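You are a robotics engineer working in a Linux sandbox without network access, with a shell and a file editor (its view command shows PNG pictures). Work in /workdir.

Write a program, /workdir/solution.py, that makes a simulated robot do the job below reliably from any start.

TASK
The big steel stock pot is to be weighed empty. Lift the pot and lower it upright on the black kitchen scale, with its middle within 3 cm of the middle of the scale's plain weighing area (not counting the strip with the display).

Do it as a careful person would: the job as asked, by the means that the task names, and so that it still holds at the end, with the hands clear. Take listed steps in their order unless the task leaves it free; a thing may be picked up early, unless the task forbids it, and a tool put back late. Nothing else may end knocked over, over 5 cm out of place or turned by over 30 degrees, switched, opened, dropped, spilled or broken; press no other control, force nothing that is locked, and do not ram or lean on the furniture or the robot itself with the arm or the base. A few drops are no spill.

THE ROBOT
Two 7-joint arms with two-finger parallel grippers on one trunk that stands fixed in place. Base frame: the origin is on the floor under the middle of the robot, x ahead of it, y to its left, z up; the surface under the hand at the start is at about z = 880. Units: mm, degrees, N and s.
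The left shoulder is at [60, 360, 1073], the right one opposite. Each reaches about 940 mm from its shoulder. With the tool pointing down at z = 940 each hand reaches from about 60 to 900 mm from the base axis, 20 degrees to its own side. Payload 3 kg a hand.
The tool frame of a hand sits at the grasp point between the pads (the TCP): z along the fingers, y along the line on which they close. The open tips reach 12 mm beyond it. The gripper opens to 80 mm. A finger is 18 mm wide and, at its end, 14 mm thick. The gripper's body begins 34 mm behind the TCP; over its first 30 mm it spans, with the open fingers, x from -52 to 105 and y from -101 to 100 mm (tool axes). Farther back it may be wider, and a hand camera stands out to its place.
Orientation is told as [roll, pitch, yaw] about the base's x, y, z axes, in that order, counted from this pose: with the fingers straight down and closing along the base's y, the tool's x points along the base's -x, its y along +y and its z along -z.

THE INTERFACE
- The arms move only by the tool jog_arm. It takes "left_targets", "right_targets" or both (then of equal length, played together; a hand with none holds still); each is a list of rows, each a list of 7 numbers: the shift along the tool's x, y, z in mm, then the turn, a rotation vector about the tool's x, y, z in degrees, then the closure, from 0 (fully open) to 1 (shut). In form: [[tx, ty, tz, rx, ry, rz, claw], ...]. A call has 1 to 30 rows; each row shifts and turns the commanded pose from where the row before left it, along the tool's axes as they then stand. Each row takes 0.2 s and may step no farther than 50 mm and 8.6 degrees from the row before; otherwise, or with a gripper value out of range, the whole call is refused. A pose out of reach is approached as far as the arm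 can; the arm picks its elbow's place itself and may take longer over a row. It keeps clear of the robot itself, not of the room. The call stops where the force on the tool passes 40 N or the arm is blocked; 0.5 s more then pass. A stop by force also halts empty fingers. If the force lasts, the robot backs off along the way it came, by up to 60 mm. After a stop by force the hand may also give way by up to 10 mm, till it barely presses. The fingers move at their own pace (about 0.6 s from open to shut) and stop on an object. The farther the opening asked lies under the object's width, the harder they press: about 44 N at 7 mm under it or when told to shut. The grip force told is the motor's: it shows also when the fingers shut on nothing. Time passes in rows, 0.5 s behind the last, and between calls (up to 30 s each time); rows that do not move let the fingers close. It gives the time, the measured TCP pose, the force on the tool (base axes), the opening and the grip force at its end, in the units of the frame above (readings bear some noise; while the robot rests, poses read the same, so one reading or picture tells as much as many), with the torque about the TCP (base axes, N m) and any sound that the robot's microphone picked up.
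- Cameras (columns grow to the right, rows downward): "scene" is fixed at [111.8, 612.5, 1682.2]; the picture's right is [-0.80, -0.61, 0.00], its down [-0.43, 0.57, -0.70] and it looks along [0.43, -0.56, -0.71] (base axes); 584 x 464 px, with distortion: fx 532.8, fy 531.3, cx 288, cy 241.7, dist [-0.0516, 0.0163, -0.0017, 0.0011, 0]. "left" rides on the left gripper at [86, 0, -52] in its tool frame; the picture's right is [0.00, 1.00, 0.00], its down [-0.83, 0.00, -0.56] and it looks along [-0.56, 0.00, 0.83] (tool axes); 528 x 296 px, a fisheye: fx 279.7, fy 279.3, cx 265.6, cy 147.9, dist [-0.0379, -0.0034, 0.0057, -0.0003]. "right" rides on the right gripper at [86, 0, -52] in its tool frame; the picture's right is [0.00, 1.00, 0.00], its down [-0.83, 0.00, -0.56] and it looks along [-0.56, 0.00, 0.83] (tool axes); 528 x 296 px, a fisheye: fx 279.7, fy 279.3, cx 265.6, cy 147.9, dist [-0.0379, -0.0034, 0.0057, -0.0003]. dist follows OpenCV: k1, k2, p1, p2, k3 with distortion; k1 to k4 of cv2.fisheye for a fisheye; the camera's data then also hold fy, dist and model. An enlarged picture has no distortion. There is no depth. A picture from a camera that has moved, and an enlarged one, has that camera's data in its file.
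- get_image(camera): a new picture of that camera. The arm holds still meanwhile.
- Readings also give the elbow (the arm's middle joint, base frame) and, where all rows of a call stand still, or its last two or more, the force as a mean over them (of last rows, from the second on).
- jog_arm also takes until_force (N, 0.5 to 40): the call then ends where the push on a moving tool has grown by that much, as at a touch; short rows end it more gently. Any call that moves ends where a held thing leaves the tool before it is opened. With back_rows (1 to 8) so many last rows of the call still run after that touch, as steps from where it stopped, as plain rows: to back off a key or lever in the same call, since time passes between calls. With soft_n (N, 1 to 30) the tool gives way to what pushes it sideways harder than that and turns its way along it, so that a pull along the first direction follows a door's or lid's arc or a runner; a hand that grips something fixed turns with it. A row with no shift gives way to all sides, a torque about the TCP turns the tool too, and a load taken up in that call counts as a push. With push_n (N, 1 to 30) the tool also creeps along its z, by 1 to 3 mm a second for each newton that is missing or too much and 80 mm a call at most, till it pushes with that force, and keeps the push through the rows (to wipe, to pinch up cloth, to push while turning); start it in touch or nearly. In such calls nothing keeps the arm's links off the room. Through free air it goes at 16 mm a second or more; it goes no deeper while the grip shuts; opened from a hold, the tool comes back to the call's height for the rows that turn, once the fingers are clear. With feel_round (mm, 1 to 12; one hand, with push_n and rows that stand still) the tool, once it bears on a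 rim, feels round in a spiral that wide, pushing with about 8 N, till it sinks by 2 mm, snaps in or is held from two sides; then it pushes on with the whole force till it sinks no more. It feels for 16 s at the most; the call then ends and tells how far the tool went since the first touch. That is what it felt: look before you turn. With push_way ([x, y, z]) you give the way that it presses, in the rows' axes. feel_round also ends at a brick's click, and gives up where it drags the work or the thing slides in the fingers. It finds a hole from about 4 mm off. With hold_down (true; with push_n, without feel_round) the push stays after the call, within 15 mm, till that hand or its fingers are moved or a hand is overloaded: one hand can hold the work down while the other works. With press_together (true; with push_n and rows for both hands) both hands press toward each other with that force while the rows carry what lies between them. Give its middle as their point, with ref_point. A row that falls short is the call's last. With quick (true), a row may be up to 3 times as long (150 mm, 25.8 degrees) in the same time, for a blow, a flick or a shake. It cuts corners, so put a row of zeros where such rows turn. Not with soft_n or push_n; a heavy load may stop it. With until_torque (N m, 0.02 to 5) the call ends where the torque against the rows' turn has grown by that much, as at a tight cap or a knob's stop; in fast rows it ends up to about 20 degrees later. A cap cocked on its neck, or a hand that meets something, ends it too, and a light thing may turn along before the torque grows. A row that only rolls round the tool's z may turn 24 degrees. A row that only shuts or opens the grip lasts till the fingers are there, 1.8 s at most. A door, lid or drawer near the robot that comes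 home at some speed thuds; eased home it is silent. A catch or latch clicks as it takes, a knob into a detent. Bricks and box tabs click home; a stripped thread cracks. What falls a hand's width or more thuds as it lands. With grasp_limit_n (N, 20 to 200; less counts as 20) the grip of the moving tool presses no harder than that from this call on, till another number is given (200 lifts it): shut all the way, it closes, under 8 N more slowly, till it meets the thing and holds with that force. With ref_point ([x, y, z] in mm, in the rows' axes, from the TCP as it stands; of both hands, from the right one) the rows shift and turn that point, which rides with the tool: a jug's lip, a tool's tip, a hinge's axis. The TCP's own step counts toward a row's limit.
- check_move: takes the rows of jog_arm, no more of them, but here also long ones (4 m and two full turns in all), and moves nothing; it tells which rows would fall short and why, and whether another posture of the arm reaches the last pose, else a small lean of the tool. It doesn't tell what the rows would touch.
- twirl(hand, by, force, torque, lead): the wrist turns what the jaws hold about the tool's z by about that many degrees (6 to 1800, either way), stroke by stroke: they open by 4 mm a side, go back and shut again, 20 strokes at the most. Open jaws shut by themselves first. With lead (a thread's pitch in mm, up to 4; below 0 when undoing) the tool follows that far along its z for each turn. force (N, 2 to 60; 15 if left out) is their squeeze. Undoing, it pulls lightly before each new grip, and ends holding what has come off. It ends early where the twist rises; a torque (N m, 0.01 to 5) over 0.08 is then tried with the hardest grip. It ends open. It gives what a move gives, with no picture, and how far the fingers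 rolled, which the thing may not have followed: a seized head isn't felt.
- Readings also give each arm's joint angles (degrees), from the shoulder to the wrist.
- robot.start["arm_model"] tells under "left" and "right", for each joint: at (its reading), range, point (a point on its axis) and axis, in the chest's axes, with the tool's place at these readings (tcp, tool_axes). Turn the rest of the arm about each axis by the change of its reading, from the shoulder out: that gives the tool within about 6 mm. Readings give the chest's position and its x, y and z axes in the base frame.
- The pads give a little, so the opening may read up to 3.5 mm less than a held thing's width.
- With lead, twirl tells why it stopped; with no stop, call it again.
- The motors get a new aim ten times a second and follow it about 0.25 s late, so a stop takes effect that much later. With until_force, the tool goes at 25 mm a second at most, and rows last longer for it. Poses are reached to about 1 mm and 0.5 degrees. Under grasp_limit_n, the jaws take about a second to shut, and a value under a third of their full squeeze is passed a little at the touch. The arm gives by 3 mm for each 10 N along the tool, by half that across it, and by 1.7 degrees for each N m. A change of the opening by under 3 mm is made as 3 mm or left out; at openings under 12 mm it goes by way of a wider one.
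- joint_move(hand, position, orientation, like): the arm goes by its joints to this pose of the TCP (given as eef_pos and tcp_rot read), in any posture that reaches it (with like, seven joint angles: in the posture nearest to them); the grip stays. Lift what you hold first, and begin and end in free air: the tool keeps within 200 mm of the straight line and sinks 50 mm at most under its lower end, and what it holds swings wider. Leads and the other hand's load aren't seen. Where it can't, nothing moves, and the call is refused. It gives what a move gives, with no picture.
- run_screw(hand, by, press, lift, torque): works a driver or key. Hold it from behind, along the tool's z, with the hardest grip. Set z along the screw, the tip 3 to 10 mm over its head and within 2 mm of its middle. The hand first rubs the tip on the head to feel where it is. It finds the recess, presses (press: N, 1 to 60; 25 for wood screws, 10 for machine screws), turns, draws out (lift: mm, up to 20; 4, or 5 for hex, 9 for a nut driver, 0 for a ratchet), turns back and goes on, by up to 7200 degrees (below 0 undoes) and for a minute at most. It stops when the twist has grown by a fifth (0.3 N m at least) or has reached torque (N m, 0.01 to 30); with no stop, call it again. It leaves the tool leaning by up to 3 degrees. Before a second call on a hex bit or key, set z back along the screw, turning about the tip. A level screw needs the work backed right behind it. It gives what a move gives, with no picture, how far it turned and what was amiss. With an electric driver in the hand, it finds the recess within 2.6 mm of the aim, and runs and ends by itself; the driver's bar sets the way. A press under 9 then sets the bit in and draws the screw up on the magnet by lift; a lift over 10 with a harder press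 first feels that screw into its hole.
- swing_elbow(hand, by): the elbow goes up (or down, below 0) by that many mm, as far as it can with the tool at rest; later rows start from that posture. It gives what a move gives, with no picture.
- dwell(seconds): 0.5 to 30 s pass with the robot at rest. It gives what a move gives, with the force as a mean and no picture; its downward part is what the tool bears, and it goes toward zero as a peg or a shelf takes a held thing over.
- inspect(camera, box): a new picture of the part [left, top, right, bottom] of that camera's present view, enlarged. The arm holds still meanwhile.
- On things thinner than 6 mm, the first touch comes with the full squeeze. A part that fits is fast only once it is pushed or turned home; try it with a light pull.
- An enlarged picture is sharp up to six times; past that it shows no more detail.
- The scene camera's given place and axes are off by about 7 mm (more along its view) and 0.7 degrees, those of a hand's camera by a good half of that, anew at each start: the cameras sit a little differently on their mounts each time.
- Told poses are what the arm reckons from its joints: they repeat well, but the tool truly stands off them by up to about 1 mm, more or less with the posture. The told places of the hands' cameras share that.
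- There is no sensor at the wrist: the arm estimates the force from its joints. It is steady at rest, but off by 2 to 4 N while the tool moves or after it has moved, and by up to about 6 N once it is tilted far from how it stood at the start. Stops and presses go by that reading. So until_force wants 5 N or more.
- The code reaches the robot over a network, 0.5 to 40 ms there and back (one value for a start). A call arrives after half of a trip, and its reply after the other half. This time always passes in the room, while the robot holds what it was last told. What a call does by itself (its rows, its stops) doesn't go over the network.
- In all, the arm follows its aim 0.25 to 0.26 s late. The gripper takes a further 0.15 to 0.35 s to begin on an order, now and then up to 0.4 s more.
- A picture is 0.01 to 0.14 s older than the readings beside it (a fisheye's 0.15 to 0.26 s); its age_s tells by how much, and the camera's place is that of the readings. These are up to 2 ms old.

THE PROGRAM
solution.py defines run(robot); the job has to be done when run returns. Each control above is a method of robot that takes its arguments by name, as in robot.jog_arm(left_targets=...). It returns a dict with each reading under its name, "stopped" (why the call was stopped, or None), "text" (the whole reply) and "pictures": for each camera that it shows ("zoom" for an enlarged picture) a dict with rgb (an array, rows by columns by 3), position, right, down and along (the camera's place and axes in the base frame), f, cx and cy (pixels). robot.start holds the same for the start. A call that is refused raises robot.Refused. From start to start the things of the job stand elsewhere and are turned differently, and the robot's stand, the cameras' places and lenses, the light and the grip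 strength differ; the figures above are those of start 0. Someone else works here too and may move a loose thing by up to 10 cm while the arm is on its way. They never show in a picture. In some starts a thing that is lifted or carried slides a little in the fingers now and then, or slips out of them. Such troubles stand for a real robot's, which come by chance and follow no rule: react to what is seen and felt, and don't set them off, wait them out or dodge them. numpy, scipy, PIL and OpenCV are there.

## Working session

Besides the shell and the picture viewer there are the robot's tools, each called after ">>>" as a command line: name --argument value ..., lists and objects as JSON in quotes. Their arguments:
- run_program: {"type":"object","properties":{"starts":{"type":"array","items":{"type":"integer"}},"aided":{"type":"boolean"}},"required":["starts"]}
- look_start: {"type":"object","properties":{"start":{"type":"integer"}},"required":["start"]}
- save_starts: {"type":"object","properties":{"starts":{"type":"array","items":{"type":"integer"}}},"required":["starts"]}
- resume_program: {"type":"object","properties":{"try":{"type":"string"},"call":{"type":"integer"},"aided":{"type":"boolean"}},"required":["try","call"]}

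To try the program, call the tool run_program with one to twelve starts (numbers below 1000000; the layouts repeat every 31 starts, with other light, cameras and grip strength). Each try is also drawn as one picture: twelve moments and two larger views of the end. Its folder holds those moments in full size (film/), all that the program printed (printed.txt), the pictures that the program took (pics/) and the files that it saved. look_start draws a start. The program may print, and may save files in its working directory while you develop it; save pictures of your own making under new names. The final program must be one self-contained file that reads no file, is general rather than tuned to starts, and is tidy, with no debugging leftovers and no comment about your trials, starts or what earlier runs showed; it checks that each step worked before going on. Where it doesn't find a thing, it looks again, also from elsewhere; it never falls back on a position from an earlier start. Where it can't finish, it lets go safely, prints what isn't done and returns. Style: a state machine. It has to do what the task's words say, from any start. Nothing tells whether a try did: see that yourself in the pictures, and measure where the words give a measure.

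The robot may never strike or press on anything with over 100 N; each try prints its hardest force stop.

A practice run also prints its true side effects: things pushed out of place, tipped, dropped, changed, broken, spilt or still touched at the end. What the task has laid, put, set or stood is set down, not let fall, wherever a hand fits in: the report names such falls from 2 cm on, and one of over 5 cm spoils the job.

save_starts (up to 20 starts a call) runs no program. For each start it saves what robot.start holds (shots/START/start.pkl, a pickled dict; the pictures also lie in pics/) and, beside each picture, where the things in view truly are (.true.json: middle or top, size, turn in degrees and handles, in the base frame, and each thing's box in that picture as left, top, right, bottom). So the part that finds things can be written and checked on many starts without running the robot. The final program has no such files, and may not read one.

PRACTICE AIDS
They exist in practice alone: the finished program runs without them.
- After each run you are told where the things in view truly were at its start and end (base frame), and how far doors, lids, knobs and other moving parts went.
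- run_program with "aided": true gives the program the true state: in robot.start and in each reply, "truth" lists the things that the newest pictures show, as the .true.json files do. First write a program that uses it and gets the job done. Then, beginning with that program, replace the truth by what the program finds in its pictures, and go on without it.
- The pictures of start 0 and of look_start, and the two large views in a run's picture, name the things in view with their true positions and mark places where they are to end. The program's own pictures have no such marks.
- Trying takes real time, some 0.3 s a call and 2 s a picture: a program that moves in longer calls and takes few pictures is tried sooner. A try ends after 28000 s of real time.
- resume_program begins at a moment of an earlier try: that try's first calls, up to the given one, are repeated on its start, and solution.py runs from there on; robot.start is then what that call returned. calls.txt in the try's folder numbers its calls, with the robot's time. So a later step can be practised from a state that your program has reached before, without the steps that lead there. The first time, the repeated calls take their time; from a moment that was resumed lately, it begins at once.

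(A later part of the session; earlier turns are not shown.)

```bash
cd /workdir && ls dev runs && cat dev/build.sh && cat dev/p1_head.py dev/p3_do.py dev/p4_dev.py
```

```text
dev:
brief.py
build.sh
cam.py
lib0.py
lib1.py
m1.png
m2.png
mont.py
p1_head.py
p2_see.py
p3_do.py
p4_dev.py
sumlog.py
t1.py
t10.py
t11.py
t12.py
t13.py
t14.py
t15.py
t16.py
t17.py
t18.py
t2.py
t3.py
t4.py
t5.py
t6.py
t7.py
t8.py
t9.py
tab.py

runs:
002_start0
003_start1
003_start10
003_start11
003_start12
003_start2
003_start3
003_start4
003_start5
003_start6
003_start7
003_start8
003_start9
004_start10
004_start13
004_start14
004_start15
004_start16
004_start17
004_start18
004_start19
004_start3
004_start6
005_start0
005_start10
005_start13
005_start6
006_start0
006_start31
006_start33
006_start35
006_start38
006_start42
#!/bin/bash
# build.sh [final | dev FAULT SEED]
cd /workdir/dev
if [ "$1" = final ]; then cat p1_head.py p2_see.py p3_do.py > ../solution.py
else (cat p1_head.py p2_see.py p3_do.py; sed "s/FAULT_MODE/${2:-None}/; s/SEED/${3:-0}/" p4_dev.py) > ../solution.py; fi
python -c "import ast;ast.parse(open('/workdir/solution.py').read())" && wc -l ../solution.py
"""Lifts the stock pot by its rim with both hands and sets it on the kitchen scale.

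Lengths are in mm and forces in N, in the robot's base frame.
"""
from dataclasses import dataclass, replace
from enum import Enum, auto

import cv2
import numpy as np
from scipy.optimize import least_squares
from scipy.spatial.transform import Rotation

HANDS = ("left", "right")
SIDE = {"left": 1.0, "right": -1.0}
AHEAD, LEFT, UP = np.eye(3)
FINGERS_DOWN = np.diag([-1.0, 1.0, -1.0])

# The counter, the part of it that is searched, and where the hands look from.
COUNTER_Z = 880.0
WORK_MIDDLE = np.array([530.0, 50.0, 0.0])
WORK_HALF = (330.0, 600.0)
SURVEY_SPOTS = np.array([[300.0, 70.0, 1340.0], [300.0, -130.0, 1340.0],
                         [300.0, 270.0, 1340.0], [400.0, 70.0, 1280.0]])

# The pot.
POT_HEIGHT = 191.0
RIM_RADIUS = 121.5
WALL_RADIUS = 115.5
HANDLE_HALF = np.array([31.5, 150.0])  # to the legs and to the bar, from the pot's axis
HANDLE_DEPTH = 32.0

# The scale, in its own frame: x runs from the display to the far edge.
SCALE_Z = COUNTER_Z + 18.0
SCALE_HALF = np.array([107.5, 83.5])
SCALE_CORNER = 15.0
DISPLAY_MIDDLE = np.array([-86.0, 0.0])
DISPLAY_HALF = np.array([12.0, 30.0])
PAN_MIDDLE = np.array([18.0, 0.0])
# The pot overhangs the weighing area: it is aimed a little off the middle to spare the tare button.
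AIM = PAN_MIDDLE + (7.0, 4.0)
AIM_TOLERANCE = 14.0

# The grip. A depth tells how far the grasp point lies under the rim.
HOVER_DEPTH = -32.0
EXIT_DEPTH = -2.0
ENTRY_DEPTH = 8.0
GRIP_DEPTH = 24.0
SOUND_DEPTH = 13.0
FULL_OPENING = 80.0
WIDE_OPENING = 44.0    # takes in the rim, above the handles
LOOSE_OPENING = 24.0   # frees the rim
NARROW_OPENING = 14.0  # passes between the wall and a handle
SHELF_BACKOFF = 60.0   # the wrists come and go this far short of the pot, clear of the shelf

# The carry: high enough to pass over the scale, low enough to make a slip harmless.
CARRY_Z = COUNTER_Z + 46.0 + POT_HEIGHT
CARRY_STRIDE = 35.0

MAX_APPROACHES = 12
MAX_STRIDES = 40
MAX_SURVEYS = 5
MAX_REGRIPS = 3


# ------------------------------------------------------------------ motion

class Hands:
    """Both arms, moved together in the base frame."""

    def __init__(self, robot):
        self.robot = robot
        self.reading = robot.start
        self.opening = FULL_OPENING
        self.turns = {}  # as commanded: steps are given in these axes, so that loaded hands do not drift apart

    def place(self, hand):
        return np.array(self.reading[f"{hand}_eef_pos"], float)

    def pose(self, hand):
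        turn = Rotation.from_euler("xyz", self.reading[f"{hand}_tcp_rot"], degrees=True)
        return self.place(hand), turn.as_matrix() @ FINGERS_DOWN

    def middle(self):
        return (self.place("left") + self.place("right")) / 2

    def support(self, hand):
        """The upward force on a hand: below 0 while the pot hangs from it."""
        return self.reading[f"{hand}_contact_force"][2]

    def holding(self):
        """The hands that are shut on something as thin as the pot's wall."""
        return [hand for hand in HANDS if 2.0 < self.reading[f"{hand}_width"] < 12.0]

    def views(self):
        return [View(self.robot.get_image(camera=hand)["pictures"][hand]) for hand in HANDS]

    def jog(self, rows, **options):
        """Plays rows of shifts and turns, and tells whether they ran to their end."""
        claw = 1.0 - self.opening / FULL_OPENING
        targets = {f"{hand}_targets": [[*map(float, row), claw] for row in rows[hand]] for hand in rows}
        self.reading = self.robot.jog_arm(**targets, **options)
        return self.reading["stopped"] is None

    def shift(self, shifts, turns=None, step=40.0, touch=None):
        """Moves the hands in a straight line, with touch only until they meet that force."""
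        turns = turns or {hand: self.turns[hand] for hand in shifts}
        spins = {hand: Rotation.from_matrix(self.turns[hand].T @ turns[hand]).as_rotvec() for hand in shifts}
        steps = max(max(np.linalg.norm(shifts[hand]) / step, np.linalg.norm(spins[hand]) / 0.06) for hand in shifts)
        count = int(np.clip(np.ceil(steps), 1, 28))
        rows = {hand: [] for hand in shifts}
        for hand, shift in shifts.items():
            for row in range(count):
                axes = self.turns[hand] @ Rotation.from_rotvec(spins[hand] * row / count).as_matrix()
                rows[hand].append([*(shift @ axes / count), *np.degrees(spins[hand] / count)])
            # Still rows let the arm come to rest before a picture or a force is read.
            rows[hand] += [] if touch else [np.zeros(6)] * 2
        self.turns.update(turns)
        return self.jog(rows, **({"until_force": touch} if touch else {}))

    def shift_both(self, shift, **options):
        return self.shift({hand: shift for hand in HANDS}, **options)

    def go(self, poses, **options):
        """Moves free hands to these poses, and tells whether they got there."""
        self.turns = {hand: self.pose(hand)[1] for hand in HANDS}
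        ended = self.shift({hand: place - self.place(hand) for hand, (place, _) in poses.items()},
                           {hand: turn for hand, (_, turn) in poses.items()}, **options)
        return ended and all(np.linalg.norm(place - self.place(hand)) < 8.0 for hand, (place, _) in poses.items())

    def open_to(self, opening):
        if opening != self.opening:
            self.opening = opening
            self.jog({hand: [np.zeros(6)] for hand in HANDS})

    def look_from(self, middle, spread):
        """Takes a picture with each hand, the hands standing to both sides of middle."""
        self.go({hand: (middle + SIDE[hand] * spread * LEFT, FINGERS_DOWN) for hand in HANDS})
        return self.views()


# ----------------------------------------------------------- state machine

class State(Enum):
    SURVEY = auto()
    INSPECT = auto()
    APPROACH = auto()
    GRIP = auto()
    LIFT = auto()
    CARRY = auto()
    SET_DOWN = auto()
    LET_GO = auto()
    DONE = auto()
    FAILED = auto()


class Job:
    """Each state has a method of its name that does one step and returns the next state."""

    def __init__(self, robot):
        self.hands = Hands(robot)
        self.pot = None
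        self.doubted = None  # the pot as last expected when the view from just above did not bear it out
        self.origin = None   # where the pot was first picked up
        self.scale = None
        self.fixes = {}      # the scale as each camera last saw it
        self.scale_checked = self.scale_lost = False
        self.depths = {}
        self.gauges = {}
        self.surveys = self.approaches = self.regrips = self.strides = 0
        self.trouble = ""

    def run(self):
        state = State.SURVEY
        while state not in (State.DONE, State.FAILED):
            state = getattr(self, state.name.lower())()
        print("The pot stands on the scale." if state is State.DONE else f"Not done: {self.trouble}.")

    def fail(self, trouble):
        self.trouble = trouble
        return State.FAILED

    def track_scale(self, views, outline_will_do=True):
        """Brings the scale's place up to date, and tells whether either picture shows it."""
        last = None if self.scale_lost else self.scale
        fresh = {hand: find_scale(view, self.pot, last, outline_will_do) for hand, view in zip(HANDS, views)}
        fresh = {hand: scale for hand, scale in fresh.items() if scale}
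        # Each camera has an error of its own, so the scale has moved when one camera's fix has.
        moved = any(spacing(scale.top, self.fixes.get(hand, scale).top) > 12.0 for hand, scale in fresh.items())
        self.fixes = fresh if moved else {**self.fixes, **fresh}
        fixes = list(self.fixes.values())
        if not fresh:
            return False
        if spacing(fixes[0].top, fixes[-1].top) > 30.0:
            self.fixes = {}
            return False
        self.scale = Scale(np.mean([fix.top for fix in fixes], axis=0),
                           np.angle(sum(np.exp(1j * fix.yaw) for fix in fixes)))
        self.scale_checked, self.scale_lost = True, False
        return True

    def resting(self, pot):
        """The pot with the height that follows from what it stands on."""
        if pot.tilt > 2.5:
            height = POT_HEIGHT * pot.axis[2] + WALL_RADIUS * np.linalg.norm(flat(pot.axis))
            return Pot(flat(pot.top) + (COUNTER_Z + height) * UP, pot.axis)
        floor = SCALE_Z if self.scale.gap(pot.top) < 10.0 else COUNTER_Z
        return Pot(flat(pot.top) + (floor + POT_HEIGHT) * UP, UP)

    def survey(self):
        """Looks for the pot and the scale from afar, from one spot after another."""
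        self.surveys += 1
        if self.surveys > MAX_SURVEYS:
            return self.fail("the pot and the scale could not be kept in sight")
        self.pot = None
        for spot in np.roll(SURVEY_SPOTS, 1 - self.surveys, axis=0):
            views = self.hands.look_from(spot, 150.0)
            self.pot = find_pot(views, WORK_MIDDLE, WORK_HALF) or self.pot
            if self.pot and self.track_scale(views):
                return State.INSPECT
        if self.pot is None or self.scale is None:
            return self.fail("the scale was not found" if self.pot else "the pot was not found")
        self.scale_lost = True
        return State.INSPECT

    def inspect(self):
        """Measures the pot from close by, and checks whether it stands where it should."""
        spot = flat(self.pot.top) - 140.0 * AHEAD + (COUNTER_Z + POT_HEIGHT + 200.0) * UP
        views = self.hands.look_from(np.maximum(spot, (220.0, -np.inf, 0.0)), 125.0)
        self.pot = find_pot(views, self.pot.top, (150.0, 150.0))
        if self.pot is None:
            return State.SURVEY
        self.track_scale(views)
        self.pot = self.resting(self.pot)
        placed = self.pot.tilt == 0.0 and spacing(self.pot.top, self.scale.place(AIM)) < AIM_TOLERANCE
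        if placed and self.scale_checked:
            return State.DONE
        if placed and not self.scale_lost:
            return State.SURVEY
        if self.scale_lost and self.scale.gap(self.pot.top) > RIM_RADIUS:
            return State.SURVEY
        if self.approaches >= MAX_APPROACHES:
            return self.fail("the pot does not stand on the middle of the scale")
        self.pot.heading = grip_heading(views, self.pot)
        return State.APPROACH

    def approach(self):
        """Brings the open fingers over the rim, and checks that the pot is still there."""
        self.approaches += 1
        self.hands.open_to(WIDE_OPENING)
        hover = {hand: self.pot.grip(hand, HOVER_DEPTH) for hand in HANDS}
        short = {hand: (place - SHELF_BACKOFF * AHEAD + 5.0 * UP, turn) for hand, (place, turn) in hover.items()}
        if self.hands.go(short) and self.hands.go(hover):
            seen, support = confirm_pot(self.hands.views(), self.pot, lean=0.001)
            if support > 0.55 and spacing(seen.top, self.pot.top) < 11.0:
                self.pot = replace(self.pot, top=self.pot.top + flat(seen.top - self.pot.top) / 2)
                return State.GRIP
            if self.doubted and spacing(self.doubted.top, self.pot.top) < 6.0:
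                return State.GRIP
        self.doubted = self.pot
        self.hands.go(short)
        return State.INSPECT

    def grip(self):
        """Feels down over the wall on both sides and pinches it."""
        entered = self.hands.go({hand: self.pot.grip(hand, ENTRY_DEPTH) for hand in HANDS}, step=10.0, touch=8.0)
        if entered:
            self.hands.open_to(NARROW_OPENING)
            self.hands.shift_both((ENTRY_DEPTH - GRIP_DEPTH) * self.pot.axis, step=4.0, touch=8.0)
            self.hands.open_to(0.0)
        self.depths = {hand: (self.pot.top - self.hands.place(hand)) @ self.pot.axis for hand in HANDS}
        if len(self.hands.holding()) < 2:
            return State.LET_GO
        self.gauges = {hand: SlideGauge(view, self.hands.pose(hand), SIDE[hand], self.depths[hand])
                       for hand, view in zip(HANDS, self.hands.views())}
        return State.LIFT

    def lift(self):
        """Raises the pot to the carrying height, and rights it if it leans."""
        raised = Pot(flat(self.pot.foot) + CARRY_Z * UP, UP, self.pot.heading)
        grips = {hand: raised.grip(hand, depth) for hand, depth in self.depths.items()}
        lifted = self.hands.shift({hand: grips[hand][0] - self.pot.grip(hand, self.depths[hand])[0] for hand in HANDS},
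                                  {hand: grips[hand][1] for hand in HANDS}, step=10.0)
        self.pot, self.strides = raised, 0
        self.origin = raised.top if self.origin is None else self.origin
        return State.CARRY if lifted else State.SET_DOWN

    def carry(self):
        """Checks the hold and the scale, then makes up for a slide or goes one stride on."""
        self.strides += 1
        self.pot = Pot(flat(self.hands.middle()) + CARRY_Z * UP, UP)
        if len(self.hands.holding()) < 2 or self.strides > MAX_STRIDES:
            return State.SET_DOWN
        views = self.hands.views()
        self.track_scale(views, outline_will_do=False)
        for (hand, gauge), view in zip(self.gauges.items(), views):
            self.depths[hand] = gauge.depth - gauge.slide(view, self.hands.pose(hand))
        over_counter = self.scale.gap(self.pot.top) > RIM_RADIUS + 5.0
        if min(self.depths.values()) < SOUND_DEPTH and over_counter and self.regrips < MAX_REGRIPS:
            self.regrips += 1
            return State.SET_DOWN
        # A scale that cannot be seen lies behind the pot: carrying the pot back uncovers it.
        way = flat((self.origin if self.scale_lost else self.scale.place(AIM)) - self.pot.top)
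        distance = np.linalg.norm(way)
        sunk = {hand: CARRY_Z - depth - self.hands.place(hand)[2] for hand, depth in self.depths.items()}
        if max(sunk.values()) > 5.0:
            moved = self.hands.shift({hand: sunk[hand] * UP for hand in HANDS}, step=8.0)
        elif distance > 3.0:
            moved = self.hands.shift_both(way / np.ceil(distance / CARRY_STRIDE), step=12.0)
        else:
            return State.SET_DOWN
        return State.CARRY if moved else State.SET_DOWN

    def set_down(self):
        """Lowers the pot until neither hand bears its weight."""
        def room(hand):
            return self.hands.place(hand)[2] + self.depths[hand] - POT_HEIGHT - COUNTER_Z + 6.0

        self.pot = Pot(flat(self.hands.middle()) + CARRY_Z * UP, UP)
        holders = self.hands.holding()
        # A hand that has lost the rim makes way, as that side may rise again.
        empty = {hand: 40.0 * (UP - AHEAD) for hand in HANDS if hand not in holders}
        if empty:
            self.hands.shift(empty)
            self.depths.update({hand: HOVER_DEPTH for hand in empty})
        if holders:
            self.hands.shift({hand: -max(min(map(room, holders)), 0.0) * UP for hand in holders}, step=5.0, touch=7.0)
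        for _ in range(20):
            laden = [hand for hand in self.hands.holding() if self.hands.support(hand) < 0.5 and room(hand) > 0.0]
            if not laden:
                break
            self.hands.shift({hand: -2.5 * UP for hand in laden})
        return State.LET_GO

    def let_go(self):
        """Opens the fingers by stages and draws them out, clear of the handles and the shelf."""
        poses = {hand: self.hands.pose(hand) for hand in HANDS}
        for opening, depth in ((LOOSE_OPENING, EXIT_DEPTH), (WIDE_OPENING, HOVER_DEPTH)):
            self.hands.open_to(max(self.hands.opening, opening))
            self.hands.go({hand: (place - max(self.depths[hand] - depth, 0.0) * turn[:, 2], turn)
                           for hand, (place, turn) in poses.items()}, step=10.0)
        self.hands.shift_both(5.0 * UP - SHELF_BACKOFF * AHEAD)
        self.scale_checked = False
        return State.INSPECT


def run(robot):
    Job(robot).run()


# ---- dev harness
import pickle as _pk
_FAULT = FAULT_MODE
def run(robot):
    out=open('log.txt','w'); T={}
    def P(*a): print(*a,file=out,flush=True)
    np.set_printoptions(precision=1,suppress=True,linewidth=200)
    class Spy:
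        start=robot.start
        def __getattr__(s,n):
            f=getattr(robot,n)
            def g(**k):
                r=f(**k)
                for t in r.get('truth') or []: T[t['name']]=t
                if n=='jog_arm':
                    P('   jog',r['time_s'],*[f"| {h[0]} {np.array(r[h+'_eef_pos'])} {np.array(r[h+'_tcp_rot'])} F{np.array(r[h+'_contact_force'])} w{r[h+'_width']}" for h in HANDS],(r['stopped'] or '')[:70])
                return r
            return g
    job=Job(Spy())
    rng=np.random.default_rng(int(robot.start['left_eef_pos'][0]*10)+SEED)
    st=dict(n=0,at=rng.integers(3,10),hand=HANDS[rng.integers(2)],done=False)
    def wrap(name):
        f=getattr(job,name)
        def g():
            if name=='carry' and _FAULT and not st['done']:
                st['n']+=1
                if st['n']>=st['at'] and len(job.hands.holding())==2:
                    st['done']=True; hs=HANDS if _FAULT=='both' else [st['hand']]; P('FAULT',hs)
                    job.hands.reading=job.hands.robot.jog_arm(**{h+'_targets':[[0]*6+[.75]] for h in hs})
                    job.hands.reading=job.hands.robot.jog_arm(**{h+'_targets':[[0,0,-10,0,0,0,.75]]*2+[[0]*6+[1]]*4 for h in hs})
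            s=f()
            tp=T.get('stock pot'); ts=T.get('kitchen scale pan')
            P(name.upper(),'->',s.name,'pot',None if job.pot is None else (job.pot.top,round(job.pot.tilt,1),round(float(np.degrees(job.pot.heading)))),'pan',None if job.scale is None else job.scale.place(PAN_MIDDLE)[:2],list(job.fixes),'d',{h[0]:round(float(d),1) for h,d in job.depths.items()},
              'TRUE',tp and (tp['centre'],tp['yaw'],tp['tilt']),ts and ts['top'])
            st.setdefault('seq',[]).append(name[:2].upper() if name!='set_down' else 'SD')
            return s
        setattr(job,name,g)
    for s in State:
        if hasattr(job,s.name.lower()): wrap(s.name.lower())
    job.run()
    import itertools
    print(' '.join(k+(str(n) if (n:=len(list(g)))>1 else '') for k,g in itertools.groupby(st['seq'])))
```

```bash
cd /workdir && cat dev/p2_see.py
```

```text
# ---------------------------------------------------------------- geometry

def unit(vector):
    return vector / np.linalg.norm(vector, axis=-1, keepdims=True)


def flat(vector):
    """The level part of a vector."""
    return vector * (1.0, 1.0, 0.0)


def spacing(a, b):
    """The level distance between two places."""
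    return float(np.linalg.norm(flat(a - b)))


def leaned(axis, heading=0.0):
    """A frame whose z is this axis, turned about it by heading."""
    side = unit(np.cross(axis, AHEAD))
    return np.column_stack([np.cross(side, axis), side, axis]) @ Rotation.from_rotvec(heading * UP).as_matrix()


@dataclass
class Pot:
    top: np.ndarray       # middle of the rim
    axis: np.ndarray      # from the bottom to the rim
    heading: float = 0.0  # turn of the line between the two grips, in radians

    @property
    def tilt(self):
        return float(np.degrees(np.arccos(min(1.0, self.axis[2]))))

    @property
    def foot(self):
        return self.top - POT_HEIGHT * self.axis

    def grip(self, hand, depth):
        """The pose of a hand that straddles the wall on its own side."""
        frame = leaned(self.axis, self.heading)
        return self.top + frame @ (0.0, SIDE[hand] * WALL_RADIUS, -depth), frame @ FINGERS_DOWN

    def hides(self, eye, points):
        """Which of these points lie behind the pot as seen from the eye."""
        frame = leaned(self.axis)
        start = (eye - self.top) @ frame
        ray = (points - eye) @ frame
        drop = np.minimum(ray[..., 2], -1e-6)
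        enter = np.clip(-start[2] / drop, 0.0, 1.0)
        leave = np.clip((-POT_HEIGHT - start[2]) / drop, 0.0, 1.0)
        nearest = -(ray[..., :2] @ start[:2]) / ((ray[..., :2] ** 2).sum(-1) + 1e-6)
        passing = start[:2] + np.clip(nearest, enter, leave)[..., None] * ray[..., :2]
        return np.linalg.norm(passing, axis=-1) < RIM_RADIUS + 4.0


@dataclass
class Scale:
    top: np.ndarray  # middle of the whole top face
    yaw: float       # radians

    def way(self, local):
        c, s = np.cos(self.yaw), np.sin(self.yaw)
        return local @ np.array([[c, s, 0.0], [-s, c, 0.0]])

    def place(self, local):
        return self.top + self.way(local)

    def gap(self, point):
        """The level distance from the scale's body to a point."""
        local = self.way(np.eye(2)) @ (point - self.top)
        return float(np.linalg.norm(np.maximum(np.abs(local) - SCALE_HALF, 0.0)))


def rounded_box(half, corner, step):
    """Points and outward normals round a rectangle with rounded corners."""
    inner = half - corner
    points, normals = [], []
    for sign in (1.0, -1.0):
        for k in (0, 1):
            normal, along = sign * np.eye(2)[k], np.eye(2)[1 - k]
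            for t in np.arange(step / 2 - inner[1 - k], inner[1 - k], step):
                points.append(normal * half[k] + along * t)
                normals.append(normal)
    for angle in np.arange(0.0, 2 * np.pi, step / corner):
        normal = np.array([np.cos(angle + 0.1), np.sin(angle + 0.1)])
        points.append(np.sign(normal) * inner + corner * normal)
        normals.append(normal)
    return np.array(points), np.array(normals)


def scale_edges():
    """The scale's edges: points, the way each gets brighter, and which are the display's."""
    body, outward = rounded_box(SCALE_HALF, SCALE_CORNER, 6.0)
    display, away = rounded_box(DISPLAY_HALF, 0.3, 3.0)
    points = np.vstack([body, display + DISPLAY_MIDDLE])
    return points, np.vstack([outward, -away]), np.arange(len(points)) >= len(body)


EDGE_POINTS, EDGE_NORMALS, ON_DISPLAY = scale_edges()
RIM_SPOKES = np.array([[np.cos(a), np.sin(a)] for a in np.radians(np.arange(0.0, 360.0, 2.0))])


# -------------------------------------------------------------- perception

class View:
    """One picture of a hand camera, looked up by places in the room."""

    def __init__(self, picture):
        self.picture = picture
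        self.eye = np.asarray(picture["position"], float)
        self.axes = np.array([picture[name] for name in ("right", "down", "along")], float)
        grey = picture["rgb"].astype(np.float32).mean(axis=2)
        self.shade = cv2.GaussianBlur(np.log(grey + 20.0), (0, 0), 0.7)

    def read(self, points):
        """Log brightness at a 2D array of places, and which of them the picture covers."""
        lens = self.picture
        x, y, z = np.moveaxis((points - self.eye) @ self.axes.T, -1, 0)
        radius = np.hypot(x, y) + 1e-9
        angle = np.arctan2(radius, z)
        gain = angle * np.polyval([*lens["dist"][::-1], 1.0], angle ** 2) / radius
        u = (lens["cx"] + lens["f"] * gain * x).astype(np.float32)
        v = (lens["cy"] + lens["fy"] * gain * y).astype(np.float32)
        rows, columns = self.shade.shape
        inside = (z > 0) & (u > 2) & (u < columns - 3) & (v > 2) & (v < rows - 3)
        return cv2.remap(self.shade, u, v, cv2.INTER_LINEAR, borderMode=cv2.BORDER_REPLICATE), inside

    def edge_map(self, middle, half, cell, pot=None):
        """Places on a level plane, the edge at each (a complex number up to 1), and what is in sight."""
        rows, columns = (np.arange(-h, h + 1, cell) for h in half)
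        places = middle + rows[:, None, None] * AHEAD + columns[None, :, None] * LEFT
        shade, seen = self.read(places)
        if pot is not None:
            seen &= ~pot.hides(self.eye, places)
        down, across = np.gradient(cv2.GaussianBlur(shade, (0, 0), 0.8))
        slope = down + 1j * across
        return places, seen * slope / np.hypot(np.abs(slope), 0.03), seen

    def profiles(self, points, normals, offsets, blur):
        """The slope of the brightness along each normal, per mm, and which points are in sight."""
        shade, inside = self.read(points[:, None] + offsets[None, :, None] * normals[:, None])
        step = offsets[1] - offsets[0]
        shade = cv2.GaussianBlur(shade, (0, 1), blur / step)
        return np.gradient(shade, step, axis=1), inside[:, np.abs(offsets) < 3.0].all(axis=1)


def correlate(image, kernel):
    return cv2.filter2D(np.float32(image), -1, np.float32(kernel), borderType=cv2.BORDER_CONSTANT)


def match(edges, kernel):
    """The real part of the correlation of two complex arrays."""
    return correlate(edges.real, kernel.real) + correlate(edges.imag, kernel.imag)


def search_rim(view, middle, half, count=3):
    """The places on a level plane where a ring of the rim's size fits best."""
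    cell = 3.0
    places, edges, _ = view.edge_map(middle, np.add(half, RIM_RADIUS), cell)
    steps = np.arange(-44, 45) * cell
    spoke = steps[:, None] + 1j * steps[None, :]
    ring = np.exp(-0.5 * ((np.abs(spoke) - RIM_RADIUS + 3.0) / 3.5) ** 2)
    score = match(edges ** 2, ring * np.exp(2j * np.angle(spoke)))
    guesses = []
    for _ in range(count):
        best = places[np.unravel_index(np.argmax(score), score.shape)]
        guesses.append(Pot(best, UP))
        score[np.linalg.norm(places - best, axis=-1) < 25.0] = -np.inf
    return guesses


def rim_points(view, pot, reach):
    """Where the picture shows the rim's outer edge near a guess, and how many spokes are in sight."""
    spokes = RIM_SPOKES @ leaned(pot.axis)[:, :2].T
    points = pot.top + RIM_RADIUS * spokes
    offsets = np.arange(-reach - 25.0, reach + 4.0, 0.5)
    slope, seen = view.profiles(points, spokes, offsets, 0.6)
    sight = points - view.eye
    height = -(sight @ pot.axis)
    slant = (sight * spokes).sum(1) / height
    pixel = np.linalg.norm(sight, axis=1) * np.hypot(1.0, slant) / view.picture["f"]
    slope = np.tanh(cv2.blur(slope, (1, 3)) * pixel[:, None] / 0.08)
    # The lip shows as a bright band, widest on the side away from the camera.
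    band = np.maximum(5.0 + 8.0 * slant, 2.5 * pixel)
    inner = np.array([np.interp(offsets - b, offsets, row) for b, row in zip(band, slope)])
    score = np.maximum(inner, -0.3 * inner) + np.maximum(-slope, 0.3 * slope)
    score *= np.exp(-(offsets / reach) ** 4)
    found = seen & (score.max(axis=1) > 0.25)
    return (points + offsets[score.argmax(axis=1), None] * spokes)[found], seen.sum()


def rim_misses(pot, eye, points):
    """By how much the rays from the eye through these points miss the rim."""
    rays = points - eye
    hits = eye + rays * (((pot.top - eye) @ pot.axis) / (rays @ pot.axis))[:, None]
    return np.linalg.norm(hits - pot.top, axis=1) - RIM_RADIUS


def fit_rim(view, guess, lean=0.06):
    """Fits the rim in one picture, letting its axis stray by about lean (radians).

    Returns the pot and the share of the rim in sight that bears the fit out.
    """
    leeway = np.array([30.0, 30.0, 8.0, lean, lean])

    def shifted(change):
        change = change * leeway
        return Pot(guess.top + change[:3], unit(guess.axis + (*change[3:], 0.0)))

    change = np.zeros(len(leeway))
    for reach in (18.0, 10.0, 6.0, 5.0):
        points, _ = rim_points(view, shifted(change), reach)
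        if len(points) < 20:
            return guess, 0.0
        change = least_squares(lambda c: np.append(rim_misses(shifted(c), view.eye, points), c),
                               change, loss="cauchy", f_scale=reach / 4).x
    pot = shifted(change)
    points, in_sight = rim_points(view, pot, 12.0)
    close = np.abs(rim_misses(pot, view.eye, points)) < 3.0
    return pot, close.sum() / max(in_sight, 50)


def confirm_pot(views, guess, lean=0.06):
    """The pot as both cameras see it near a guess, and the weaker one's support."""
    (one, support), (other, second) = (fit_rim(view, guess, lean) for view in views)
    if spacing(one.top, other.top) > 28.0:
        return guess, 0.0
    return Pot((one.top + other.top) / 2, unit(one.axis + other.axis)), min(support, second)


def find_pot(views, middle, half):
    """The pot within half of middle, or None."""
    seeds = [fit_rim(view, guess)
             for view in views for floor in (COUNTER_Z, SCALE_Z)
             for guess in search_rim(view, flat(middle) + (floor + POT_HEIGHT) * UP, half)]
    seeds.sort(key=lambda seed: -seed[1])
    pot, support = max((confirm_pot(views, seed) for seed, _ in seeds[:5]), key=lambda fit: fit[1])
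    return pot if support > 0.65 else None


def grip_heading(views, pot):
    """The turn of the line of grip that keeps the fingers off the handles' legs."""
    outline, outward = rounded_box(HANDLE_HALF, 14.0, 3.0)
    handles = np.abs(outline[:, 1]) > RIM_RADIUS + 3.0
    headings = np.radians(np.arange(-90.0, 90.0))
    planes = [leaned(pot.axis, heading)[:, :2].T for heading in headings]
    points = pot.top - HANDLE_DEPTH * pot.axis + np.vstack([outline[handles] @ plane for plane in planes])
    normals = np.vstack([outward[handles] @ plane for plane in planes])
    ridges, counts = 0.0, 20.0
    for view in views:
        slope, seen = view.profiles(points, normals, np.arange(-6.0, 6.1), 1.0)
        seen &= ~pot.hides(view.eye, points)
        ridge = np.tanh(np.minimum(slope.max(axis=1), -slope.min(axis=1)).clip(0.0) / 0.04)
        ridges += (ridge * seen).reshape(len(headings), -1).sum(axis=1)
        counts += seen.reshape(len(headings), -1).sum(axis=1)
    turn = headings[np.argmax(ridges / counts)]
    # Through the handles where they point nearly sideways, else beside them.
    beside = np.radians(28.0)
    return turn if abs(turn) < beside / 2 else turn - np.sign(turn) * max(beside, abs(turn))


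def search_scale(view, middle, half, yaws, pot):
    """The place and turn at which the scale's edges fit the picture best."""
    cell, size = 4.0, 38
    places, edges, seen = view.edge_map(flat(middle) + SCALE_Z * UP, np.add(half, size * cell), cell, pot)
    allowed = (np.abs(places - middle)[..., :2] <= half).all(axis=-1)
    best_score, best = -np.inf, None
    for yaw in yaws:
        turned = Scale(np.zeros(3), yaw)
        cells = np.round(turned.way(EDGE_POINTS)[:, :2] / cell).astype(int) + size
        kernel = np.zeros((2 * size + 1, 2 * size + 1), complex)
        np.add.at(kernel, tuple(cells.T), turned.way(EDGE_NORMALS) @ (1.0, 1j, 0.0))
        score = np.where(allowed, match(edges, kernel) / (correlate(seen, np.abs(kernel)) + 40.0), -1.0)
        spot = np.unravel_index(np.argmax(score), score.shape)
        if score[spot] > best_score:
            best_score, best = score[spot], Scale(places[spot], yaw)
    return best


def fit_scale(view, guess, pot):
    """Fits the scale's outline and display in one picture."""
    scale = guess
    for reach in (14.0, 8.0, 5.0, 5.0):
        points, normals = scale.place(EDGE_POINTS), scale.way(EDGE_NORMALS)
        offsets = np.arange(-reach, reach + 0.1, 0.5)
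        slope, seen = view.profiles(points, normals, offsets, 1.0)
        found = seen & ~pot.hides(view.eye, points) & (slope.max(axis=1) > 0.03)
        if found.sum() < 20:
            break
        miss = offsets[slope.argmax(axis=1)][found]
        lever = np.cross(points - scale.top, normals)[found, 2]
        effect = np.column_stack([normals[found, :2], lever / 100.0])
        change = least_squares(lambda c: np.append(effect @ c - miss, 0.1 * c),
                               np.zeros(3), loss="cauchy", f_scale=reach / 4).x
        scale = Scale(scale.top + (*change[:2], 0.0), scale.yaw + change[2] / 100.0)
    return scale


def scale_contrast(view, scale, pot):
    """For each edge point: whether it is in sight, and whether it parts dark from bright as it should."""
    points, normals = scale.place(EDGE_POINTS), scale.way(EDGE_NORMALS)
    shade, seen = view.read(points[:, None] + np.array([-4.0, 4.0])[:, None] * normals[:, None])
    clear = shade[:, 1] - shade[:, 0] > np.where(ON_DISPLAY, 0.45, 0.12)
    return seen.all(axis=1) & ~pot.hides(view.eye, points), clear


def find_scale(view, pot, last, outline_will_do):
    """The scale in one picture, near where it was last seen if that is known, or None."""
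    if last is None:
        guess = search_scale(view, WORK_MIDDLE, WORK_HALF, np.radians(np.arange(0, 360, 5)), pot)
    else:
        guess = search_scale(view, last.top, (120.0, 120.0), last.yaw + np.radians(np.arange(-30, 31, 5)), pot)
    scale = fit_scale(view, guess, pot)
    seen, clear = scale_contrast(view, scale, pot)
    outline, display = clear[seen & ~ON_DISPLAY], clear[seen & ON_DISPLAY]
    if len(outline) < 30 or outline.mean() < 0.55:
        return None
    if len(display) >= 20:
        return scale if display.mean() > 0.55 else None
    # With the display covered, the outline can only confirm a known place, and only if it shows a corner.
    normals = EDGE_NORMALS[seen & clear & ~ON_DISPLAY]
    sound = outline.mean() > 0.8 and np.linalg.eigvalsh(normals.T @ normals)[0] > 6.0
    return scale if outline_will_do and sound and last and spacing(scale.top, last.top) < 15.0 else None


class SlideGauge:
    """Tells from a hand's own camera how far the rim has sunk in its fingers since they shut."""

    SINKS = np.arange(-14.0, 46.0, 0.5)
    ARC = np.radians(np.arange(14.0, 45.0))

    def __init__(self, view, pose, side, depth):
        self.side, self.depth = side, depth
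        # So near, the camera's mounting error counts: the first picture measures it.
        asides = np.arange(-12.0, 12.1, 1.5)
        traces = np.array([self.trace(view, pose, aside) * (self.SINKS < 14.0) for aside in asides])
        row, column = np.unravel_index(np.argmax(traces), traces.shape)
        self.aside, self.zero = asides[row], self.SINKS[column]

    def trace(self, view, pose, aside):
        """How strongly the picture shows an edge along the rim, at each of the sinks."""
        place, turn = pose
        radius = RIM_RADIUS - 2.0
        outward = self.side * (radius * np.cos(self.ARC) - WALL_RADIUS + aside)
        arc = place + np.column_stack([radius * np.sin(self.ARC), outward]) @ turn[:, :2].T
        shade, seen = view.read(arc[:, None] + (self.SINKS - self.depth)[:, None] * turn[:, 2])
        slope = np.gradient(cv2.GaussianBlur(shade, (0, 1), 1.0), self.SINKS, axis=1)
        strength = (np.tanh(np.abs(slope) / 0.07) * seen).sum(0) / (seen.sum(0) + 8)
        return cv2.GaussianBlur(strength[None], (0, 1), 4.0)[0]

    def slide(self, view, pose):
        return float(self.SINKS[np.argmax(self.trace(view, pose, self.aside))] - self.zero)
```

```bash
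cd /workdir && cat dev/brief.py; python dev/brief.py runs/006_start0/log.txt; cat runs/006_start0/printed.txt
```

```text
import sys,re
for f in sys.argv[1:]:
    print('==',f)
    for l in open(f):
        l=l.rstrip()
        if l.startswith('   jog'):
            m=re.findall(r'\| (\w) \[([^\]]*)\] \[([^\]]*)\] F\[([^\]]*)\] w([\d.]+)',l)
            o='   '+l.split()[1]
            for h,p,r,F,w in m:
                p=[round(float(x)) for x in p.split()];F=[round(float(x)) for x in F.split()];r=[round(float(x)) for x in r.split()]
                o+=f' {h}{p[0]},{p[1]},{p[2]} r{r[0]},{r[2]} F{F[0]},{F[1]},{F[2]} w{float(w):.0f}'
            if 'stopped' in l: o+=' STOP '+l[l.index('stopped')+15:][:45]
            print(o)
        else:
            l=re.sub(r'array|\.0\b|[\[\]\(\)\'{}]','',l); print(re.sub(' +',' ',l).replace(', ',','))
== runs/006_start0/log.txt
   2.5 l300,220,1339 r0,0 F0,-2,0 w80 r300,-80,1340 r0,0 F0,2,1 w80
SURVEY -> INSPECT pot 385.7,204.8,1075. ,0.5,0 pan 593.3 -101.2 left,right d TRUE 389,203,976,-90,0 598,-103,898
   7.1 l246,330,1272 r0,0 F0,-3,0 w80 r246,80,1272 r0,0 F-2,0,-1 w80
INSPECT -> APPROACH pot 386.6,204.3,1071. ,0,0 pan 594.2 -101.3 left,right d TRUE 389,203,976,-90,0 598,-103,898
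   8.8 l246,330,1272 r0,0 F0,-3,0 w44 r246,80,1272 r0,0 F-2,-1,-1 w44
   10.7 l326,320,1108 r0,0 F2,-1,-1 w44 r326,89,1108 r0,0 F0,1,0 w44
   12.0 l387,320,1103 r0,0 F0,-2,-1 w44 r387,89,1102 r0,0 F-1,1,1 w44
APPROACH -> GRIP pot 385.7,204.7,1071. ,0,0 pan 594.2 -101.3 left,right d TRUE 389,203,976,-90,0 598,-103,898
   14.2 l385,321,1063 r0,0 F0,-1,-2 w44 r386,90,1063 r0,0 F-1,-1,1 w44
   15.3 l385,321,1063 r0,0 F0,-1,-2 w14 r386,90,1063 r0,0 F0,-1,0 w14
   16.6 l385,321,1047 r0,0 F-1,-1,-1 w14 r385,90,1047 r0,0 F-1,0,1 w14
   18.1 l386,320,1047 r0,1 F-1,-1,0 w4 r385,90,1047 r0,-1 F-2,1,1 w5
GRIP -> LIFT pot 385.7,204.7,1071. ,0,0 pan 594.2 -101.3 left,right d l: 24.1,r: 23.9 TRUE 389,205,976,-90,0 598,-103,898
   20.2 l385,321,1093 r0,0 F-2,-3,-10 w5 r385,90,1093 r0,-1 F0,2,-7 w5
LIFT -> CARRY pot 385.7,204.7,1117. ,0,0 pan 594.2 -101.3 left,right d l: 24.1,r: 23.9 TRUE 389,206,1022,-90,0 598,-103,898
   21.8 l406,293,1093 r0,0 F0,-2,-10 w5 r405,62,1093 r0,0 F-1,1,-7 w5
CARRY -> CARRY pot 385.4,205.4,1117. ,0,0 pan 594.4 -101.1 left,right d l: 24.6,r: 23.9 TRUE 408,177,1022,-90,0 598,-103,898
   23.5 l425,265,1093 r0,0 F0,-1,-11 w5 r424,34,1093 r0,0 F0,3,-7 w5
CARRY -> CARRY pot 405.2,177.3,1117. ,0,0 pan 594.3 -101.7 left,right d l: 25.1,r: 24.4 TRUE 428,150,1022,-90,0 598,-103,898
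   25.1 l444,238,1093 r0,0 F-2,-3,-10 w5 r443,7,1093 r0,0 F-2,3,-7 w5
CARRY -> CARRY pot 424.6,149.7,1117. ,0,0 pan 594. -101.8 left,right d l: 25.1,r: 24.9 TRUE 447,122,1022,-90,0 598,-103,898
FAULT right
   26.2 l444,240,1089 r4,-2 F1,0,-12 w6 r445,6,1095 r0,-1 F0,1,-1 w20 STOP 1 (left hand): the force on the tool passed i
   28.7 l443,239,1089 r4,-2 F1,0,-13 w6 r444,6,1114 r0,-1 F-1,0,0 w0
CARRY -> SET_DOWN pot 443.9,122.7,1117. ,0,0 pan 594. -101.8 left,right d l: 25.1,r: 24.9 TRUE 434,141,995,-97,12 598,-103,898
   30.0 l443,239,1089 r4,-2 F0,0,-14 w6 r404,6,1154 r0,-1 F-1,0,-1 w0
   32.5 l443,241,1054 r1,-2 F0,1,-7 w4 r404,6,1155 r0,-1 F-1,0,-1 w0 STOP 10 (left hand): the force on the tool changed
   33.6 l443,241,1053 r1,-2 F-2,3,-4 w4 r404,6,1155 r0,-1 F-1,0,-1 w0
   34.7 l443,241,1050 r1,-2 F-2,5,-2 w4 r404,6,1155 r0,-1 F-1,0,-1 w0
   35.8 l443,242,1048 r1,-2 F-2,4,-2 w4 r404,6,1155 r0,-1 F-1,0,-1 w0
   36.9 l443,242,1048 r1,-2 F-2,5,6 w4 r404,6,1155 r0,-1 F-1,0,-1 w0
SET_DOWN -> LET_GO pot 443.9,122.7,1117. ,0,0 pan 594. -101.8 left,right d l: 25.1,r: -32 TRUE 435,127,976,-96,0 598,-103,898
   39.2 l443,241,1049 r0,-3 F-2,0,-1 w24 r404,6,1154 r0,-1 F-1,0,-1 w24
   40.8 l443,240,1070 r2,0 F0,-2,-2 w24 r404,6,1154 r0,-1 F0,0,-1 w24
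   41.9 l443,240,1070 r2,0 F1,-2,-2 w44 r404,6,1154 r0,-1 F0,0,-1 w44
   43.6 l443,241,1105 r1,-2 F-1,-2,-1 w44 r404,6,1155 r0,-1 F0,1,0 w44
   44.9 l383,241,1110 r1,-2 F-1,-3,0 w44 r344,6,1160 r0,-1 F-1,0,0 w44
LET_GO -> INSPECT pot 443.9,122.7,1117. ,0,0 pan 594. -101.8 left,right d l: 25.1,r: -32 TRUE 435,127,976,-97,0 598,-103,898
   46.8 l304,247,1271 r0,0 F1,-2,-2 w44 r303,-2,1271 r0,0 F0,-1,0 w44
INSPECT -> APPROACH pot 432.2,129. ,1071. ,0,-7 pan 593.2 -101. left,right d l: 25.1,r: -32 TRUE 435,127,976,-97,0 598,-103,898
   49.2 l386,244,1107 r0,-7 F0,-2,-1 w44 r359,14,1108 r0,-7 F0,0,-1 w44
   50.5 l446,244,1103 r0,-7 F2,-1,1 w44 r418,14,1102 r0,-7 F1,-1,0 w44
APPROACH -> GRIP pot 432. ,129.2,1071. ,0,-7 pan 593.2 -101. left,right d l: 25.1,r: -32 TRUE 435,127,976,-97,0 598,-103,898
   52.6 l446,244,1062 r0,-7 F0,-2,-2 w44 r418,15,1063 r0,-7 F1,1,1 w44
   53.9 l446,244,1063 r0,-7 F1,-1,-2 w14 r418,15,1063 r0,-7 F1,2,0 w14
   55.2 l446,244,1047 r0,-7 F0,-1,-2 w14 r418,15,1047 r0,-7 F1,0,3 w14
   56.4 l446,244,1047 r0,-6 F-1,-1,-1 w4 r418,14,1047 r0,-8 F0,0,2 w4
GRIP -> LIFT pot 432. ,129.2,1071. ,0,-7 pan 593.2 -101. left,right d l: 24,r: 23.9 TRUE 435,129,976,-97,0 598,-103,898
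   58.4 l446,243,1093 r0,-7 F-1,-1,-7 w5 r418,14,1093 r0,-8 F0,3,-9 w5
LIFT -> CARRY pot 432. ,129.2,1117. ,0,-7 pan 593.2 -101. left,right d l: 24,r: 23.9 TRUE 435,129,1022,-96,0 598,-103,898
   60.0 l464,218,1092 r0,-7 F0,-1,-7 w5 r437,-11,1093 r0,-7 F1,2,-8 w5
CARRY -> CARRY pot 432.1,128.9,1117. ,0,0 pan 594.3 -101.5 left,right d l: 24.5,r: 24.4 TRUE 453,104,1021,-96,0 598,-103,898
   61.6 l483,193,1092 r0,-7 F-2,-1,-8 w5 r455,-36,1093 r0,-7 F0,3,-8 w5
CARRY -> CARRY pot 450.6,103.9,1117. ,0,0 pan 593.5 -101.2 left,right d l: 25.5,r: 24.9 TRUE 472,78,1022,-97,0 598,-103,898
   63.3 l502,168,1092 r0,-7 F0,-2,-9 w5 r474,-61,1093 r0,-7 F-1,2,-8 w5
CARRY -> CARRY pot 469.1,78.7,1117. ,0,0 pan 593.3 -101.2 left,right d l: 25.5,r: 24.9 TRUE 491,53,1022,-97,0 598,-103,898
   64.9 l520,143,1092 r0,-7 F-1,0,-7 w5 r492,-86,1093 r0,-7 F0,1,-9 w5
CARRY -> CARRY pot 487.9,53.5,1117. ,0,0 pan 593.1 -101.3 left,right d l: 26,r: 24.9 TRUE 509,28,1022,-97,0 598,-103,898
   66.5 l539,118,1092 r0,-7 F0,0,-7 w5 r512,-111,1093 r0,-7 F-1,2,-8 w5
CARRY -> CARRY pot 506.4,28.8,1117. ,0,0 pan 593. -101.3 left,right d l: 25.5,r: 25.4 TRUE 528,3,1022,-96,0 598,-103,898
   68.1 l558,93,1093 r0,-7 F1,-1,-10 w5 r530,-136,1093 r0,-7 F1,2,-8 w5
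CARRY -> CARRY pot 525.6,3.1,1117. ,0,0 pan 593. -101.3 left,right d l: 26,r: 25.4 TRUE 547,-22,1021,-96,0 598,-103,898
   69.9 l576,68,1092 r0,-7 F-2,-1,-9 w5 r549,-162,1093 r0,-7 F-1,2,-9 w5
CARRY -> CARRY pot 543.9,-22. ,1117. ,0,0 pan 593. -101.3 left,right d l: 26,r: 24.9 TRUE 565,-47,1021,-96,0 598,-103,898
   71.5 l595,42,1093 r0,-7 F-2,1,-8 w5 r567,-187,1093 r0,-7 F-2,-1,-9 w5
CARRY -> CARRY pot 562.4,-47. ,1117. ,0,0 pan 593. -101.3 left,right d l: 26.5,r: 25.4 TRUE 584,-72,1022,-96,0 598,-103,898
   73.1 l614,17,1092 r0,-7 F0,0,-8 w5 r586,-212,1093 r0,-7 F0,1,-8 w5
CARRY -> CARRY pot 581.2,-72.4,1117. ,0,0 pan 593. -101.3 left,right d l: 25.5,r: 25.4 TRUE 602,-97,1021,-97,0 598,-103,898
CARRY -> SET_DOWN pot 599.8,-97.2,1117. ,0,0 pan 593. -101.3 left,right d l: 26,r: 25.4 TRUE 602,-97,1021,-97,0 598,-103,898
   75.4 l614,17,1065 r0,-7 F0,-1,-6 w5 r586,-212,1065 r0,-7 F0,0,-6 w5 STOP 8 (right hand): the force on the tool changed
   76.5 l614,17,1065 r0,-7 F1,-2,-2 w5 r586,-212,1065 r0,-7 F2,-2,-1 w5
   77.6 l614,17,1065 r0,-7 F0,-1,3 w5 r586,-212,1065 r0,-7 F1,-2,5 w5
SET_DOWN -> LET_GO pot 599.8,-97.2,1117. ,0,0 pan 593. -101.3 left,right d l: 26,r: 25.4 TRUE 603,-98,994,-97,0 598,-103,898
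   80.0 l614,17,1065 r0,-7 F1,-2,-1 w24 r586,-212,1065 r0,-7 F0,2,0 w24
   81.5 l614,17,1088 r0,-7 F-1,-1,-2 w24 r585,-211,1087 r0,-7 F-2,1,1 w24
   82.6 l614,17,1088 r0,-7 F0,-2,-2 w44 r585,-211,1087 r0,-7 F-2,1,1 w44
   84.3 l614,18,1123 r0,-7 F-1,-2,-1 w44 r586,-212,1123 r0,-7 F0,1,0 w44
   85.6 l554,18,1128 r0,-7 F0,1,-1 w44 r525,-212,1128 r0,-7 F-1,0,1 w44
LET_GO -> INSPECT pot 599.8,-97.2,1117. ,0,0 pan 593. -101.3 left,right d l: 26,r: 25.4 TRUE 603,-98,994,-97,0 598,-103,898
   87.5 l461,28,1271 r0,0 F0,-2,-1 w44 r460,-222,1271 r0,0 F0,1,0 w44
INSPECT -> DONE pot 599.8,-96.2,1089. ,0,0 pan 593.8 -101.6 left,right d l: 26,r: 25.4 TRUE 603,-98,994,-97,0 598,-103,898
The pot stands on the scale.
SU IN AP GR LI CA4 SD LE IN AP GR LI CA10 SD LE IN
```

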